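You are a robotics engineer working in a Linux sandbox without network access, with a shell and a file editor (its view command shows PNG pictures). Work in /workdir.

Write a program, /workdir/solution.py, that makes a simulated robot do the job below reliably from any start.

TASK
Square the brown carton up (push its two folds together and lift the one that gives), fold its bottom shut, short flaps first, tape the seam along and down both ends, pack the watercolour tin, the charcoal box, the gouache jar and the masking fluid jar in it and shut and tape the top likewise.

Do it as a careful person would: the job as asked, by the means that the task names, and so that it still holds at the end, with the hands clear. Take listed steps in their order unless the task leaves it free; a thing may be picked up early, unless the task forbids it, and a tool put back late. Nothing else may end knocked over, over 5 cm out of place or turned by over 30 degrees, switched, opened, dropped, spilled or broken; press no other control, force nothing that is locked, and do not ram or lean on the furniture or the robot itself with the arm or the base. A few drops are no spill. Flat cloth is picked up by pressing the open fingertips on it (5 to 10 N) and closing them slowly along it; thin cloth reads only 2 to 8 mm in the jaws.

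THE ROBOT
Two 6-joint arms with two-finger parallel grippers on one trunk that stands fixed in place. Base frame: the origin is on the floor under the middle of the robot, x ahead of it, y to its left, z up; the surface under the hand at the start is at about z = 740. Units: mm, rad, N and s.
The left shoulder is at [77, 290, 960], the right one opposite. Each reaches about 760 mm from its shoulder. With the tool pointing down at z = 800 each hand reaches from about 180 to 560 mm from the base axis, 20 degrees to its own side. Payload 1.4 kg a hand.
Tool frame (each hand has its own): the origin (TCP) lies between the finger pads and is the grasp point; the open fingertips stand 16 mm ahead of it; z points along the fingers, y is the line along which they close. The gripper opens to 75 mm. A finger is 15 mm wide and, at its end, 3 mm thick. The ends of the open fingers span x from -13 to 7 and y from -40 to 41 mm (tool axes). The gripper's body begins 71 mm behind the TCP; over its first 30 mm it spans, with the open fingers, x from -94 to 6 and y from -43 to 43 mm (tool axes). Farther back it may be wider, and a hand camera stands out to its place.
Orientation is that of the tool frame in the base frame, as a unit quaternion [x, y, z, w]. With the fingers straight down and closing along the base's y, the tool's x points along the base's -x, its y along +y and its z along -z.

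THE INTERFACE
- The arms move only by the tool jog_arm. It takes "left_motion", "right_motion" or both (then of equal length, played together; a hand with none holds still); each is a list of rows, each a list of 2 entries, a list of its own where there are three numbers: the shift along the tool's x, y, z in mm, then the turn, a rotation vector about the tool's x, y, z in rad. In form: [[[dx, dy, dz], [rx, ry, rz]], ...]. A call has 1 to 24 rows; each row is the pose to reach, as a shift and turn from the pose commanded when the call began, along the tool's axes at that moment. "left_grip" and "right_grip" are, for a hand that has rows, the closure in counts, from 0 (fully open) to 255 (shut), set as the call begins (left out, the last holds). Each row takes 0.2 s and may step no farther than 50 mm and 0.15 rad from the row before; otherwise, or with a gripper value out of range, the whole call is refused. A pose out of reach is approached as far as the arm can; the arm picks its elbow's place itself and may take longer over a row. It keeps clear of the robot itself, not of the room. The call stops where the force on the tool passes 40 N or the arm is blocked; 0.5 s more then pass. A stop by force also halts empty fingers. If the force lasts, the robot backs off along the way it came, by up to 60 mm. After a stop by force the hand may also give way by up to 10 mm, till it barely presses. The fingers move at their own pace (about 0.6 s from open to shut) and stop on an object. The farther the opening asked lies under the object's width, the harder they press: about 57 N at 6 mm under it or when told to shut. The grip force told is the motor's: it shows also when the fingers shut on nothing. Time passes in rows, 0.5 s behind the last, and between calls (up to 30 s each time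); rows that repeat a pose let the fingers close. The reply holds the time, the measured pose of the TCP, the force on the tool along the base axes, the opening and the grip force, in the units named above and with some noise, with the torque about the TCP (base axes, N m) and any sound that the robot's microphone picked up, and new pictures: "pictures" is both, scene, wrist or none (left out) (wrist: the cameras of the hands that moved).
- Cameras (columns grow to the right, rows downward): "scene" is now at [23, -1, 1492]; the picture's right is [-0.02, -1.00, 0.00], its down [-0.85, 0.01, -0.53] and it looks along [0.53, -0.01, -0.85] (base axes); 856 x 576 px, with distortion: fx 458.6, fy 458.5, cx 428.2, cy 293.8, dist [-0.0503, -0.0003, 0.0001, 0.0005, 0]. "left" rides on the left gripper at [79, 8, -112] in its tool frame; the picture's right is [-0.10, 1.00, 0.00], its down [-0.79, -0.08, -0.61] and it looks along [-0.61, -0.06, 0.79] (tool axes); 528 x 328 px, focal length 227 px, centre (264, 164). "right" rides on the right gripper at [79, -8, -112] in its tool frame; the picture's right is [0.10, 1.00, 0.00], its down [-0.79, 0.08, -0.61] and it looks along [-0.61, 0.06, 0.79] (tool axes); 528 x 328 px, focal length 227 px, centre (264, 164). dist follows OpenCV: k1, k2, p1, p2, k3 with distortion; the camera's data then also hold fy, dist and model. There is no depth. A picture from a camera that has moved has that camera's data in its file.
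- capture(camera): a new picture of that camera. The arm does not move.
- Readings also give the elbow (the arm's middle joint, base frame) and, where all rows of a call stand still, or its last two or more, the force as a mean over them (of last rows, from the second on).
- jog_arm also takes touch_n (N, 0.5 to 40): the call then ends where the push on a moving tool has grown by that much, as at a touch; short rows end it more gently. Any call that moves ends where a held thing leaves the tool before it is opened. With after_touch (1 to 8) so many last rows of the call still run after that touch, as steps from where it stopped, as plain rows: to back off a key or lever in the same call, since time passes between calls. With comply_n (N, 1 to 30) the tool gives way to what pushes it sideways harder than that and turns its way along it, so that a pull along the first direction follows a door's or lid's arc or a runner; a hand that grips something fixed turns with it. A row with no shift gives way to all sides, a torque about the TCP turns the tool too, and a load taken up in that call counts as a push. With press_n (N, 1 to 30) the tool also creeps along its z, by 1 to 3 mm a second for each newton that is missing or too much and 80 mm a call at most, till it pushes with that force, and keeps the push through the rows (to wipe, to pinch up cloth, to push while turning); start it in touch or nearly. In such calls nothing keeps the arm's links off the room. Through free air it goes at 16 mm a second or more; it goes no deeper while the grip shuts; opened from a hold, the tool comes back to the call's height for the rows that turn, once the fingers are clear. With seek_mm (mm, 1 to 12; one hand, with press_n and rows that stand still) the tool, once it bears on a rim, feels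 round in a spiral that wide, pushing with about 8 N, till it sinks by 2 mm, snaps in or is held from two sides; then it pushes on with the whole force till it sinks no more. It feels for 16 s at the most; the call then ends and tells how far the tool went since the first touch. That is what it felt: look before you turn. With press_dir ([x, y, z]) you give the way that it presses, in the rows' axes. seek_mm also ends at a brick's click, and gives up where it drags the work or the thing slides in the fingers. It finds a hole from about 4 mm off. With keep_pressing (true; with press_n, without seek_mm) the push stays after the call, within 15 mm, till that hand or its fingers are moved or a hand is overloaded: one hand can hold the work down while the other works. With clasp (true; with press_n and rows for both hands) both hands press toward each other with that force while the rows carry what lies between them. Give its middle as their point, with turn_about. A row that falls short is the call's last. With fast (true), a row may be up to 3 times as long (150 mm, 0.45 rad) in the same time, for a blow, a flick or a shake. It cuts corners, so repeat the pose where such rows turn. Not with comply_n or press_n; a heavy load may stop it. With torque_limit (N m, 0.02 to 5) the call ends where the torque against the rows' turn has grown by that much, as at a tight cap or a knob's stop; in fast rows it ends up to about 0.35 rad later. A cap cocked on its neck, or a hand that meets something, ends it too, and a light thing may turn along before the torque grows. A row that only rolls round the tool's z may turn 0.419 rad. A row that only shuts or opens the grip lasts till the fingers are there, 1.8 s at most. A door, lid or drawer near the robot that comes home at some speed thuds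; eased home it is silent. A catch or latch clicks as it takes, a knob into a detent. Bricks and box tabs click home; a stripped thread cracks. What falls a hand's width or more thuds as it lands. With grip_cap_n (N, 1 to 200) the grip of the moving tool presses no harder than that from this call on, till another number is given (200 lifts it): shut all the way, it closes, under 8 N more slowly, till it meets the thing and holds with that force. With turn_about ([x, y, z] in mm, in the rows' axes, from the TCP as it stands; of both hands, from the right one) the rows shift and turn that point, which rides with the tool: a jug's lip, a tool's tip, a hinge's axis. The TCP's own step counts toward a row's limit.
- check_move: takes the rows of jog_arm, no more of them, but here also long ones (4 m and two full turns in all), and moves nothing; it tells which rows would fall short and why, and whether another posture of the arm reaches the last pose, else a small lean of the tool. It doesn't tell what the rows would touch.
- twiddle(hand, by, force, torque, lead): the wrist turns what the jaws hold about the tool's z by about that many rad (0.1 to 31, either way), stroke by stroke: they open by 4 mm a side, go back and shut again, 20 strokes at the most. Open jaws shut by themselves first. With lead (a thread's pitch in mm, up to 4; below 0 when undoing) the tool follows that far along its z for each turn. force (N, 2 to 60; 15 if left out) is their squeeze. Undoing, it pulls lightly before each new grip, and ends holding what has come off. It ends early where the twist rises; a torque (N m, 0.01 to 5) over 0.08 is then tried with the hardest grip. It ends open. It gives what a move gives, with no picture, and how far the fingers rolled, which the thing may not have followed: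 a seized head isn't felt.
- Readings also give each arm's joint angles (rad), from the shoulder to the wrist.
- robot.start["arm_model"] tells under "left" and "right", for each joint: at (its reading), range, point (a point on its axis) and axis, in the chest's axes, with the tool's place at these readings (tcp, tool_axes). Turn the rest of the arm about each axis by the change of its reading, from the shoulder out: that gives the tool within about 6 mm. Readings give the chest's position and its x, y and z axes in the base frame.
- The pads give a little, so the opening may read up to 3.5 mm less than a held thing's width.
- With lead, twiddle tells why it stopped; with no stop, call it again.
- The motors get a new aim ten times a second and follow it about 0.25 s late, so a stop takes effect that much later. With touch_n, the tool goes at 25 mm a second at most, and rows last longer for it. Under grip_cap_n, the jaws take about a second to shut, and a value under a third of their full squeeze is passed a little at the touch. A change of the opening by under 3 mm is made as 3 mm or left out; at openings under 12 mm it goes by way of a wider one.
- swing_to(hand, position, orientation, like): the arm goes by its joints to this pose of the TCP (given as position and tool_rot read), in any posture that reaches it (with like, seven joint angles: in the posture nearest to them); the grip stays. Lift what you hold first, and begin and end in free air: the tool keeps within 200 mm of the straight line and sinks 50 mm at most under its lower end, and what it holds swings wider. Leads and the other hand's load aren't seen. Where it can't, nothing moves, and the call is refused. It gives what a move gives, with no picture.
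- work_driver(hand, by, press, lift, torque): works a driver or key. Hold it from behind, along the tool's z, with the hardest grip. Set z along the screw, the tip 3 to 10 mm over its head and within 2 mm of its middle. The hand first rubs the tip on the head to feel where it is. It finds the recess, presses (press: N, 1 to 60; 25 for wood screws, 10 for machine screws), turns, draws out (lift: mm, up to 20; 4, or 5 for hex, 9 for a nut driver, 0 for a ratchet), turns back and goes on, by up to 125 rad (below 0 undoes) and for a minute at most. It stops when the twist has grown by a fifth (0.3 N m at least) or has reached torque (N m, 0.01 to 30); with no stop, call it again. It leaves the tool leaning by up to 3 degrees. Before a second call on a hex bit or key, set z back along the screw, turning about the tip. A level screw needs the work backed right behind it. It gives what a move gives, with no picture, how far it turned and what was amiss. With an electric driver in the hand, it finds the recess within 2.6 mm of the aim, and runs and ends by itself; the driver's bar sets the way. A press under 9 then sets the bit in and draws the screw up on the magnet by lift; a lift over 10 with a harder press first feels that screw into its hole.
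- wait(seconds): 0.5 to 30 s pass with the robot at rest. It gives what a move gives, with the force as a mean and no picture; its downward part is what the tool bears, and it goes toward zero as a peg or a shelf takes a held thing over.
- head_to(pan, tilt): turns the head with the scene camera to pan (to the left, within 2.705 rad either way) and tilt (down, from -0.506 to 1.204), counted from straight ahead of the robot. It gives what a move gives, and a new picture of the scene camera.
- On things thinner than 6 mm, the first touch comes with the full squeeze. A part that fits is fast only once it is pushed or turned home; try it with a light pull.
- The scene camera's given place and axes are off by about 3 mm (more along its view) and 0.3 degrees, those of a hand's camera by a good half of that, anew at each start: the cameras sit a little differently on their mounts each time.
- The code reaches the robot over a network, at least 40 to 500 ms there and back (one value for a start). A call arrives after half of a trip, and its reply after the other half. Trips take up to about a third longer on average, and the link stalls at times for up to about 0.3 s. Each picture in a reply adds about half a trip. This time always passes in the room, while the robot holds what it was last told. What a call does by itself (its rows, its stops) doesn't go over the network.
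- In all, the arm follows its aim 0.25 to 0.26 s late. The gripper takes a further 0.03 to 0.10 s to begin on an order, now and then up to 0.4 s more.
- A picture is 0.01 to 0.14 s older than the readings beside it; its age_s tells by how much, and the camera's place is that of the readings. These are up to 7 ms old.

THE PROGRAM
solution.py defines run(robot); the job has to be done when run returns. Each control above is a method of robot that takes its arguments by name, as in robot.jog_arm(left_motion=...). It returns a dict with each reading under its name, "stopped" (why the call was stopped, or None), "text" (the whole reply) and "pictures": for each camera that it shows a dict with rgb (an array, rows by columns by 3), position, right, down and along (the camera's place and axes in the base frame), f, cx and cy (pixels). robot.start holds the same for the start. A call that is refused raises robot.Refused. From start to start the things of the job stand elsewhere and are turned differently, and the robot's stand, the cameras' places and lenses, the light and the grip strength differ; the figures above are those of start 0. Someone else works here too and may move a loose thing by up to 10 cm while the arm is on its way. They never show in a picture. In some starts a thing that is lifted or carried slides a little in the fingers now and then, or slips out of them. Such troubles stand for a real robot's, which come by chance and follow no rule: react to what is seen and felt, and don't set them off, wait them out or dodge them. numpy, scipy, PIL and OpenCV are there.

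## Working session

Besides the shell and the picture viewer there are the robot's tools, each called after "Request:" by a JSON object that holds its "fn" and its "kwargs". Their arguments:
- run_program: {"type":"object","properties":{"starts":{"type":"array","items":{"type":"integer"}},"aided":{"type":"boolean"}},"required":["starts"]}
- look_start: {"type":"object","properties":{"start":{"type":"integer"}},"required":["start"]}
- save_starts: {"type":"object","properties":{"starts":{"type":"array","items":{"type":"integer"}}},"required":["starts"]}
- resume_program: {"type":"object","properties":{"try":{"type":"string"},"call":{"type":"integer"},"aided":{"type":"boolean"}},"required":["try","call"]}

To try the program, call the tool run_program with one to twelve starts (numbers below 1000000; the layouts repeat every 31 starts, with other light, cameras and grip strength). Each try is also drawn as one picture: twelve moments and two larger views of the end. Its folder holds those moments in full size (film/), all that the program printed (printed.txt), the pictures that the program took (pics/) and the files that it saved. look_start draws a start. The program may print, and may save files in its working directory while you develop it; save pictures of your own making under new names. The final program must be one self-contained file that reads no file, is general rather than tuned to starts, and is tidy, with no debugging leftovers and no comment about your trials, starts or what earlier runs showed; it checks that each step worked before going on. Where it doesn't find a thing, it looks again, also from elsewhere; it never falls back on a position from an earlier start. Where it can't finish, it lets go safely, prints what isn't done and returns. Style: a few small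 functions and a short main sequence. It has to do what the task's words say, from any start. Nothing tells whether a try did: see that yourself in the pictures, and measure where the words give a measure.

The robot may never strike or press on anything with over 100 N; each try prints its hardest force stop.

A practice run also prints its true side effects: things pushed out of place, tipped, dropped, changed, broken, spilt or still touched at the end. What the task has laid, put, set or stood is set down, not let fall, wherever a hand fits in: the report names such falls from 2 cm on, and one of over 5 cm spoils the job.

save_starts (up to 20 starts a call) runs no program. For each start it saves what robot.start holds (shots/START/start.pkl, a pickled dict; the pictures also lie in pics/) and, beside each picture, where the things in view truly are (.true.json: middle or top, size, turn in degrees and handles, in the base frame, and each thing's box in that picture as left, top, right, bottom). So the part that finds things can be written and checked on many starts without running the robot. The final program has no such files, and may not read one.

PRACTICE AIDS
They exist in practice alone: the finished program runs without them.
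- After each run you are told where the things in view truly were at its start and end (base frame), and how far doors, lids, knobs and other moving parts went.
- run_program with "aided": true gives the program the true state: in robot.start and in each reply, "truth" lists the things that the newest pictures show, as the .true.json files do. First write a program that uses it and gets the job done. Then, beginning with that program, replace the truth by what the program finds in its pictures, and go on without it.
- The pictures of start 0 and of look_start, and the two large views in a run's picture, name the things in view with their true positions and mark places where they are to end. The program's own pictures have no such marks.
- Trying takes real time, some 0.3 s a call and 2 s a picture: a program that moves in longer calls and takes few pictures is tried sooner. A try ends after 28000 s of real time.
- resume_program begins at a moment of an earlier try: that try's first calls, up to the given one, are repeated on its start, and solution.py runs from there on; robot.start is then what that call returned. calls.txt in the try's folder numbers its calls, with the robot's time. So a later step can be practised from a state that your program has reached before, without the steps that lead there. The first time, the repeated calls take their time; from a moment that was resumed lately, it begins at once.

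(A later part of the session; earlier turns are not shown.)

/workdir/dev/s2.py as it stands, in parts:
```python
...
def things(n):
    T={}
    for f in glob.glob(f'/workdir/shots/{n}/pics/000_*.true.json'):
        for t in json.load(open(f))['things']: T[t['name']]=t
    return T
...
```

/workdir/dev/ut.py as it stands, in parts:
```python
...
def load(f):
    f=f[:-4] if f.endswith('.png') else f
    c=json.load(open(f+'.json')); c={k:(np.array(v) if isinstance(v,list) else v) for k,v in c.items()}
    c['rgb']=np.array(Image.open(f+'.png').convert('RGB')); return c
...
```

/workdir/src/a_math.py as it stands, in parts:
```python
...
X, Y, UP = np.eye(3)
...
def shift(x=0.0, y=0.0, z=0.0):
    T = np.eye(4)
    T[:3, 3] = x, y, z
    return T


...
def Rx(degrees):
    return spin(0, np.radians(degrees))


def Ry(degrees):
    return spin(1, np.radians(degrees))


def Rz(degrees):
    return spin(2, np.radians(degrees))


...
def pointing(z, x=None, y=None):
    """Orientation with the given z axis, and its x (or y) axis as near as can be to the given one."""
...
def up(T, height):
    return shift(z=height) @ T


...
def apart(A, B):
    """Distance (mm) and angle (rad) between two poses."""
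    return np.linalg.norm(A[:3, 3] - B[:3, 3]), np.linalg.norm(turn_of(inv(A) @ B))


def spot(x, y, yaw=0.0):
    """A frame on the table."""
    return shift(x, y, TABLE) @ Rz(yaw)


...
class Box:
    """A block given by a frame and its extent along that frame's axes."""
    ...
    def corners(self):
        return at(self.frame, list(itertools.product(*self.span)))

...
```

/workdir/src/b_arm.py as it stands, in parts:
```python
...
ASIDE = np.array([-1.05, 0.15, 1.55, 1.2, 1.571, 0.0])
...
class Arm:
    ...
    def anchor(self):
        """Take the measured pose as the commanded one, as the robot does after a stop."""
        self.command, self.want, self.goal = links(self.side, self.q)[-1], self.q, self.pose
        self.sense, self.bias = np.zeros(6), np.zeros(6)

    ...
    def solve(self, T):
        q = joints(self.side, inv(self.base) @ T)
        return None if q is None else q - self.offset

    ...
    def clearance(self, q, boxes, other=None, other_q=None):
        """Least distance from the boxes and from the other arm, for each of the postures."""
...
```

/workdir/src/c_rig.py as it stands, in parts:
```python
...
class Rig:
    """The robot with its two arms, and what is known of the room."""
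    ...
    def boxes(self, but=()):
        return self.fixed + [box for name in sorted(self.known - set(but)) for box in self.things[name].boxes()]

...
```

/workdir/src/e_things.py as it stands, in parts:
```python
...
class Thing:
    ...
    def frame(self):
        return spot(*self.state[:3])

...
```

```bash
cd /workdir/src; cat > g_items.py <<'E'
# ---------------------------------------------------------------- picking and placing

def lowest(arm, T, width):
    """How far the fingertips, and how far the rest of the hand, reach below the TCP."""
    tips = Box(T, (-13, 7), (-width / 2 - 3, width / 2 + 3), (15, 16))
    rest = [Box(T, (-62, 7), (-width / 2 - 25, width / 2 + 25), (-71, -58)), Box(T, (-94, 6), (-43, 43), (-88, -71)),
            Box(T, (77, 103), (8 * arm.side - 13, 8 * arm.side + 13), (-133, -107))]
    return T[2, 3] - tips.corners()[:, 2].min(), T[2, 3] - min(box.corners()[:, 2].min() for box in rest)


def grasps(arm, item):
    """Ways to take an item, the plainest first: the tool's pose in the item's frame as it shuts, and once shut."""
    if item.period:
        choices = itertools.product((0, 180), (0, -20, 20, -38, 38), (0, -14, 14, -28, 28), (0, -12, 12))
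    else:
        choices = itertools.product(range(0, 360, 15), [0], [0], (0, -12, 12))
    found = []
    for (azimuth, along, twist, tilt), pitch in itertools.product(choices, (-15, 0, 12, 24, 34, 42, 48, 52, 56, 60)):
        held = Rz(azimuth) @ shift(along) @ Ry(-pitch) @ pointing(-UP, x=-X)
        turned = Rz(azimuth) @ shift(along) @ Rz(twist) @ Ry(-pitch) @ pointing(-UP, x=-X) @ Rx(tilt)
        tips, rest = lowest(arm, turned, 75)
        height = max(tips + 4, rest + 5, item.height - 14)
        if height - lowest(arm, turned, -item.width)[0] < item.height - 12:
            cost = abs(pitch) / 40 + abs(along) / 40 + abs(twist) / 12 + abs(tilt) / 10
            found.append((cost, up(turned, height), up(held, height)))
    return [way[1:] for way in sorted(found, key=lambda way: way[0])]


def roomy(rig, arm, T, name, gap=0):
    """Whether the hand can be at a pose, and above it, without touching anything but the named thing."""
    poses = T, hover(T)
    if min(map(arm.slack, poses)) < 0.05:
        return False
    return arm.clearance(np.array([arm.solve(P) for P in poses]), rig.boxes(but=[name])[1:]).min() > gap


def hover(T, height=65):
    return up(T @ shift(z=-0.4 * height), 0.7 * height)


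E
cd ../x; cat >> core.py <<'E'
def fake(n):
    st=pickle.load(open(f'/workdir/shots/{n}/start.pkl','rb')); tr=pickle.load(open('/workdir/x/lay.pkl','rb'))[n]
    class Ro: start=st
    rig=Rig(Ro()); fx,ly=tr['edges']; rig.front=50*round(fx/50); rig.left_edge=50*round(ly/50)
    if n in (6,15,17,20,27): rig.front,rig.left_edge={6:(250,250),15:(200,150),17:(250,200),20:(250,150),27:(350,350)}[n]
    tr.setdefault('gun',[rig.front+220,rig.left_edge-790,10]); tr['tape gun']=tr['gun']
    for k,t in rig.things.items(): t.state[:3]=tr[k]; rig.known.add(k)
    l=tr.get('leaflet',[rig.front+480,tr['carton'][1],0]); sheet_=spot(*l)@shift(-96)
    rig.fixed+=[Box(sheet_@Ry(29.5),(-4,200),(-215,215),(-10,310)),Box(np.eye(4),(rig.front,1200),(-1500,tr['gun'][1]-165),(0,930))]
    for a in rig.arms: a.q=ASIDE.copy(); a.anchor()
    return rig
E
cat > t1.py <<'E'
from core import *
import time
for n in range(31):
    rig=fake(n); o=f'{n:2d}'
    for k in ITEMS:
        it=rig.things[k]; r=[]
        for arm in rig.arms:
            G=grasps(arm,it); i=next((i for i,(g,h) in enumerate(G) if roomy(rig,arm,it.frame@g,k)),None)
            r.append('--' if i is None else '%d/%d'%(np.degrees(np.arccos(-G[i][1][2,2])),np.degrees(apart(*G[i])[1])))
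        o+='  %s %6s %6s'%(k[:3],*r)
    print(o)
E
python3 t1.py
```

```text
 0  wat    0/0    0/0  cha    0/0   24/0  gou   14/0   34/0  mas    0/0  59/12
 1  wat    0/0   34/0  cha   34/0     --  gou    0/0   34/0  mas   14/0   42/0
 2  wat    0/0    0/0  cha    0/0    0/0  gou    0/0    0/0  mas    0/0   48/0
 3  wat    0/0    0/0  cha    0/0    0/0  gou    0/0   42/0  mas   34/0    0/0
 4  wat    0/0    0/0  cha   34/0   14/0  gou    0/0   42/0  mas   52/0   42/0
 5  wat    0/0    0/0  cha   14/0   52/0  gou    0/0    0/0  mas    0/0    0/0
 6  wat    0/0    0/0  cha    0/0  34/22  gou    0/0    0/0  mas   42/0     --
 7  wat    0/0    0/0  cha    0/0    0/0  gou   34/0   48/0  mas   14/0   14/0
 8  wat   11/0    0/0  cha   11/0   0/12  gou   59/0   42/0  mas   42/0   48/0
 9  wat    0/0   48/0  cha    0/0     --  gou    0/0   42/0  mas    0/0   56/0
10  wat    0/0   14/0  cha    0/0   14/0  gou   14/0   34/0  mas   24/0   59/0
11  wat     --     --  cha    0/0   11/0  gou     --   48/0  mas    0/0   56/0
12  wat    0/0    0/0  cha    0/0    0/0  gou    0/0   24/0  mas    0/0   42/0
13  wat    0/0    0/0  cha    0/0    0/0  gou    0/0    0/0  mas   14/0   24/0
14  wat    0/0    0/0  cha   34/0   24/0  gou    0/0   59/0  mas    0/0   42/0
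15  wat    0/0    0/0  cha    0/0    0/0  gou    0/0    0/0  mas    0/0   14/0
16  wat   24/0   11/0  cha    0/0   0/12  gou   24/0   42/0  mas   42/0     --
17  wat    0/0    0/0  cha   11/0   11/0  gou   24/0   24/0  mas    0/0   24/0
18  wat   14/0   24/0  cha    0/0   11/0  gou   34/0   48/0  mas   24/0  59/11
19  wat    0/0   11/0  cha    0/0   0/12  gou    0/0   34/0  mas    0/0   59/0
20  wat   24/0    0/0  cha    0/0    0/0  gou   48/0   14/0  mas    0/0    0/0
21  wat    0/0   34/0  cha    0/0    0/0  gou   34/0  56/12  mas    0/0   34/0
22  wat    0/0    0/0  cha    0/0   11/0  gou   56/0   48/0  mas   42/0   24/0
23  wat    0/0    0/0  cha    0/0   42/0  gou    0/0   34/0  mas    0/0   56/0
24  wat    0/0   34/0  cha    0/0   11/0  gou    0/0   42/0  mas  52/12     --
25  wat    0/0   11/0  cha   11/0   24/0  gou    0/0   56/0  mas   24/0     --
26  wat    0/0   0/12  cha    0/0   11/0  gou   14/0   52/0  mas    0/0   34/0
27  wat    0/0  48/37  cha   34/0     --  gou    0/0     --  mas    0/0     --
28  wat    0/0   0/12  cha    0/0   24/0  gou    0/0   24/0  mas    0/0   48/0
29  wat    0/0   11/0  cha    0/0   24/0  gou    0/0   42/0  mas    0/0   34/0
30  wat    0/0   11/0  cha   42/0   48/0  gou    0/0   34/0  mas   48/0   42/0
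```

```bash
cd /workdir; for r in 014 015 016; do echo "#### $r"; sed -n '/^def main/,/^STATE/p' runs/${r}_*/solution.py | cut -c1-220 | head -24; cut -c1-170 runs/${r}_*/printed.txt | head -24; done
```

```text
#### 014
def main(g):
    t = g.things['inside']
    yaw=np.radians(t['yaw']); a=-np.array([np.cos(yaw),np.sin(yaw),0]); b=np.array([-np.sin(yaw),np.cos(yaw),0])
    O=np.array([*t['top'][:2],740.])+45*b
    def tilt(al,be): return axes(a*np.tan(np.radians(al))+b*np.tan(np.radians(be))-UP,y=a)
    RR=g.goal('right')[:3,:3]; pl=at(g.goal('left'),[0,0,16])
    def push(F): 
        for h in SIDE: g.arm[h].push=(-SIDE[h]*F*a,np.array([0,0,14.]))
    B=O-100*a+3*UP
    def arc(an,r=141,o=0):
        c,s=np.cos(D(an)),np.sin(D(an)); return B+r*(-c*a+s*UP)+o*(-s*a-c*UP)
    for an,F,r,o,tl in ((14,15,141,0,16),(25,6,141,0,16),(40,3,141,0,20),(60,2,141,1,28),(80,1,138,3,35),(95,1,135,4,45),(110,1,130,4,55)):
        push(F)
        g.move(left=tip(pl,tilt(-tl,0)),right=tip(arc(an,r,o),RR),step=10,pictures='scene'); g.show(an); g.angles()
    push(0)
    g.move(right=tip(arc(70,150,20),RR),step=20,hold=3,pictures='scene'); g.angles()
    g.call('wait',seconds=5); g.call('capture',camera='scene'); g.angles()
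STATE = 'gASVPBMAAAAAAAB9lCiMAW6USziMBnRoaW5nc5R9lCiMDGJyb3duIGNhcnRvbpR9lCiMBG5hbWWUaASMBmNlbnRyZZRdlChHQHkwAAAAAABHwEQAAAAAAABHQIcwAAAAAABljARzaXpllF2UKEdAaQAAAAAAAEdAWUAAAAAAAEdAEAAAAAAAAGWMA3lhd5RHwFiAAAAAAACMBHRpbHS
14 #57 | l p 417,52,761 off -1,-1,-1 deg -1,0,0 F -2,16,-1 w 0.0 | r p 371,-287,789 off 2,-1,0 deg 0,0,0 F -1,-14,0 w 0.0
    b_f:0 btf:0 bw:166 f_f:0 ftf:0 l_f:0 ltf:0 lw:13 r_f:0 [358.0, -40.0, 813.0] -97.0
25 #58 | l p 416,58,761 off -2,5,-1 deg 1,1,0 F -2,8,0 w 0.0 | r p 375,-283,814 off 4,-6,-1 deg -1,-1,0 F -1,-8,0 w 0.0
    b_f:0 btf:0 bw:168 f_f:0 ftf:0 l_f:0 ltf:0 lw:11 r_f:0 [358.0, -31.0, 822.0] -96.0
40 #59 | l p 418,68,760 off 0,14,-2 deg 3,0,0 F 4,4,0 w 0.0 | r p 379,-267,847 off 5,-10,2 deg -2,-2,0 F 0,-9,1 w 0.0
    b_f:0 btf:0 bw:170 f_f:0 ftf:0 l_f:0 ltf:0 lw:9 r_f:0 [361.0, -13.0, 832.0] -96.0
60 #60 | l p 420,82,758 off 1,26,-3 deg 6,0,1 F 2,7,4 w 0.0 | r p 382,-241,877 off 3,-20,1 deg -3,-1,-1 F -2,-10,1 w 0.0
    b_f:0 btf:0 bw:163 f_f:0 ftf:0 l_f:0 ltf:0 lw:17 r_f:0 rtf:0 [363.0, 4.0, 836.0] -96.0
80 #61 | l p 420,70,755 off 2,12,-5 deg 3,0,1 F 1,4,2 w 0.0 | r p 388,-182,891 off 3,-5,0 deg -1,-1,0 F 1,-2,0 w 0.0
    b_f:0 btf:0 bw:104 ftf:0 l_f:0 ltf:0 lw:75 r_f:0 rtf:0 rw:75 [359.0, -32.0, 813.0] -97.0
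95 #62 | l p 421,71,754 off 2,11,-4 deg 3,0,1 F 1,5,4 w 0.0 | r p 393,-142,894 off 3,0,5 deg 1,0,0 F -3,-1,3 w 0.0
    b_f:0 btf:0 bw:87 ftf:0 l_f:0 ltf:0 lw:92 r_f:0 rtf:0 rw:92 [359.0, -33.0, 814.0] -97.0
110 #63 | l p 421,66,754 off 1,5,-2 deg 2,0,0 F 1,2,2 w 0.0 | r p 397,-106,886 off 2,3,7 deg 2,0,0 F -2,-1,2 w 0.0
    b_f:0 btf:0 bw:68 ftf:0 l_f:0 ltf:0 lw:111 r_f:0 rtf:0 rw:111 [360.0, -41.0, 815.0] -97.0
    b_f:0 btf:0 bw:126 f_f:0 ftf:0 l_f:0 ltf:0 lw:53 r_f:0 rtf:0 [359.0, -43.0, 815.0] -97.0
    b_f:0 btf:0 bw:126 f_f:0 ftf:0 l_f:0 ltf:0 lw:53 r_f:0 rtf:0 [358.0, -43.0, 816.0] -97.0
#### 015
def main(g):
    O,a,b=frame(g)
    def tilt(al,be): return axes(a*np.tan(np.radians(al))+b*np.tan(np.radians(be))-UP,y=a)
    RR=g.goal('right')[:3,:3]
    for h in SIDE: g.arm[h].push=None
    B=O-100*a+3*UP
    def arc(an,r=141,o=0,back=0):
        c,s=np.cos(D(an)),np.sin(D(an)); return B+r*(-c*a+s*UP)+o*(-s*a-c*UP)+back*a
    g.move(right=tip(arc(124,122,4),RR),step=10,pictures='scene'); g.show(124); g.angles()
    g.move(left=[pose(40*a+30*UP)@g.goal('left'),pose(130*a+180*UP)@g.goal('left')],pictures='scene'); g.angles()
    g.move(right=[tip(arc(x,118,4),RR) for x in (130,140,150)],step=15,pictures='scene'); g.show(150); g.angles()
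    g.move(right=[tip(arc(x,122,4),RR) for x in range(140,60,-10)],step=20,pictures='scene'); g.show('back'); g.angles()
    g.call('wait',seconds=10); g.call('capture',camera='scene'); g.angles()
    g.call('wait',seconds=30); g.call('capture',camera='scene'); g.angles()
STATE = 'gASVpRUAAAAAAAB9lCiMAW6USz+MBnRoaW5nc5R9lCiMDGJyb3duIGNhcnRvbpR9lCiMBG5hbWWUjAxicm93biBjYXJ0b26UjAZjZW50cmWUXZQoR0B5QAAAAAAAR8BHAAAAAAAAR0CHQAAAAAAAZYwEc2l6ZZRdlChHQGkAAAAAAABHQFlAAAAAAABHQBAAAAAAAABljAN5YXeUR8B
124 #64 | l p 421,66,755 off 2,5,-1 deg 1,0,1 F 0,2,1 w 0.0 | r p 403,-86,873 off 4,5,15 deg 3,-1,0 F -1,0,5 w 0.0
    b_f:0 btf:0 bw:55 f_f:0 l_f:0 ltf:4 lw:124 r_f:0 rtf:0 rw:124 [358.0, -47.0, 818.0] -98.0
    b_f:0 btf:0 bw:56 f_f:0 l_f:0 ltf:1 lw:123 r_f:0 rtf:0 rw:123 [358.0, -44.0, 813.0] -98.0
150 #66 | l p 435,189,935 off 0,-1,-1 deg 0,0,0 F 0,-1,-1 w 0.0 | r p 410,-45,851 off 7,11,34 deg 6,-1,1 F -2,-4,12 w 0.0
    b_f:0 btf:0 bw:45 f_f:0 l_f:0 ltf:1 lw:135 r_f:0 rtf:0 rw:135 [364.0, -27.0, 813.0] -98.0
back #67 | l p 435,190,935 off 0,-1,0 deg 0,0,0 F 0,-1,-1 w 0.0 | r p 389,-194,889 off 4,7,20 deg 5,-1,-1 F 0,-1,8 w 0.0
    b_f:0 btf:0 bw:101 f_f:0 l_f:0 ltf:1 lw:78 r_f:0 rtf:0 rw:78 [357.0, -49.0, 813.0] -96.0
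    b_f:0 btf:0 bw:102 f_f:0 l_f:0 ltf:1 lw:77 r_f:0 rtf:0 rw:77 [357.0, -49.0, 813.0] -96.0
    b_f:0 btf:0 bw:102 f_f:0 l_f:0 ltf:1 lw:77 r_f:0 rtf:0 rw:77 [357.0, -47.0, 813.0] -97.0
#### 016
def main(g):
    O,a,b=frame(g)
    P=g.pose('right')
    for d in ((10,10),(20,20),(30,35),(45,50),(60,65),(80,90)):
        g.move(right=pose(-a*d[0]+UP*d[1])@P,step=15,pictures='scene'); g.show(d); g.angles()
    g.call('wait',seconds=20); g.call('capture',camera='scene'); g.angles()
STATE = 'gASVyxQAAAAAAAB9lCiMAW6US0KMBnRoaW5nc5R9lCiMDGJyb3duIGNhcnRvbpR9lCiMBG5hbWWUjAxicm93biBjYXJ0b26UjAZjZW50cmWUXZQoR0B5gAAAAAAAR8BAgAAAAAAAR0CHMAAAAAAAZYwEc2l6ZZRdlChHQGkAAAAAAABHQFlAAAAAAABHQBAAAAAAAABljAN5YXeUR8B
(10, 10) #67 | l p 435,189,935 off 0,-1,-1 deg 0,1,0 F 0,-1,-1 w 0.0 | r p 413,-54,865 off 5,2,3 deg 1,-1,0 F 1,0,-1 w 0.0
    b_f:0 btf:0 bw:51 f_f:0 l_f:0 ltf:1 lw:128 r_f:0 rtf:0 rw:128 [367.0, -23.0, 813.0] -97.0
(20, 20) #68 | l p 435,190,935 off 0,-1,0 deg 0,0,0 F 0,0,-2 w 0.0 | r p 413,-63,874 off 6,2,3 deg 0,-1,0 F 2,0,0 w 0.0
    b_f:0 btf:0 bw:57 f_f:0 l_f:0 ltf:1 lw:122 r_f:0 rtf:0 rw:122 None None
(30, 35) #69 | l p 435,190,935 off 0,-1,0 deg 0,0,0 F 0,-1,-1 w 0.0 | r p 408,-76,885 off 2,-1,-2 deg 0,0,-1 F 0,0,-1 w 0.0
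    b_f:0 btf:0 bw:65 f_f:0 l_f:0 ltf:1 lw:114 r_f:0 rtf:0 rw:114 None None
(45, 50) #70 | l p 435,190,935 off 0,-1,0 deg 0,0,0 F -1,0,-1 w 0.0 | r p 404,-91,898 off 0,-2,-3 deg 0,0,0 F 0,-1,-1 w 0.0
    b_f:0 btf:0 bw:92 f_f:0 l_f:0 ltf:1 lw:87 r_f:0 rtf:0 rw:87 None None
(60, 65) #71 | l p 435,190,935 off 0,-1,0 deg 0,0,0 F 0,-1,-1 w 0.0 | r p 401,-105,914 off 0,0,-3 deg 0,0,0 F 0,0,-2 w 0.0
    b_f:0 btf:0 bw:94 f_f:0 l_f:0 ltf:1 lw:85 r_f:0 rtf:0 rw:85 None None
(80, 90) #72 | l p 436,190,936 off 0,0,0 deg 0,0,0 F 0,-1,-1 w 0.0 | r p 399,-126,939 off 0,-1,-3 deg 0,0,0 F 0,1,-2 w 0.0
    b_f:0 btf:0 bw:94 f_f:0 l_f:0 ltf:1 lw:85 r_f:0 rtf:0 rw:85 None None
    b_f:0 btf:0 bw:94 f_f:0 l_f:0 ltf:1 lw:85 r_f:0 rtf:0 rw:85 None None
```

```bash
cd /workdir; ls; wc -l src/*.py; cat mk.sh
```

```text
dev
mk.sh
pics
runs
shots
solution.py
src
start0
x
  134 src/a_math.py
  157 src/b_arm.py
  117 src/c_rig.py
  183 src/d_view.py
   92 src/e_things.py
  134 src/f_find.py
   40 src/g_items.py
   85 src/z_dev.py
  942 total
#!/bin/bash
# mk.sh exp.py [run tag]: dev build of solution.py
cd /workdir; cat src/[a-y]_*.py src/z_dev.py "$1" > solution.py
if [ -n "$2" ]; then python3 -c "
import pickle,base64,glob
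d=glob.glob('runs/$2_*')[0]; n,b=pickle.load(open(d+'/dev.pkl','rb'))['snaps']['$3']; print('resume',d[5:],n)
open('solution.py','a').write('STATE = %r\n'%((n,base64.b64encode(b).decode(),'$3'),))"; else echo "STATE = None" >> solution.py; fi
echo "run = lambda robot: dev_run(robot, experiment)" >> solution.py
python3 -c "import ast;ast.parse(open('solution.py').read())"
```

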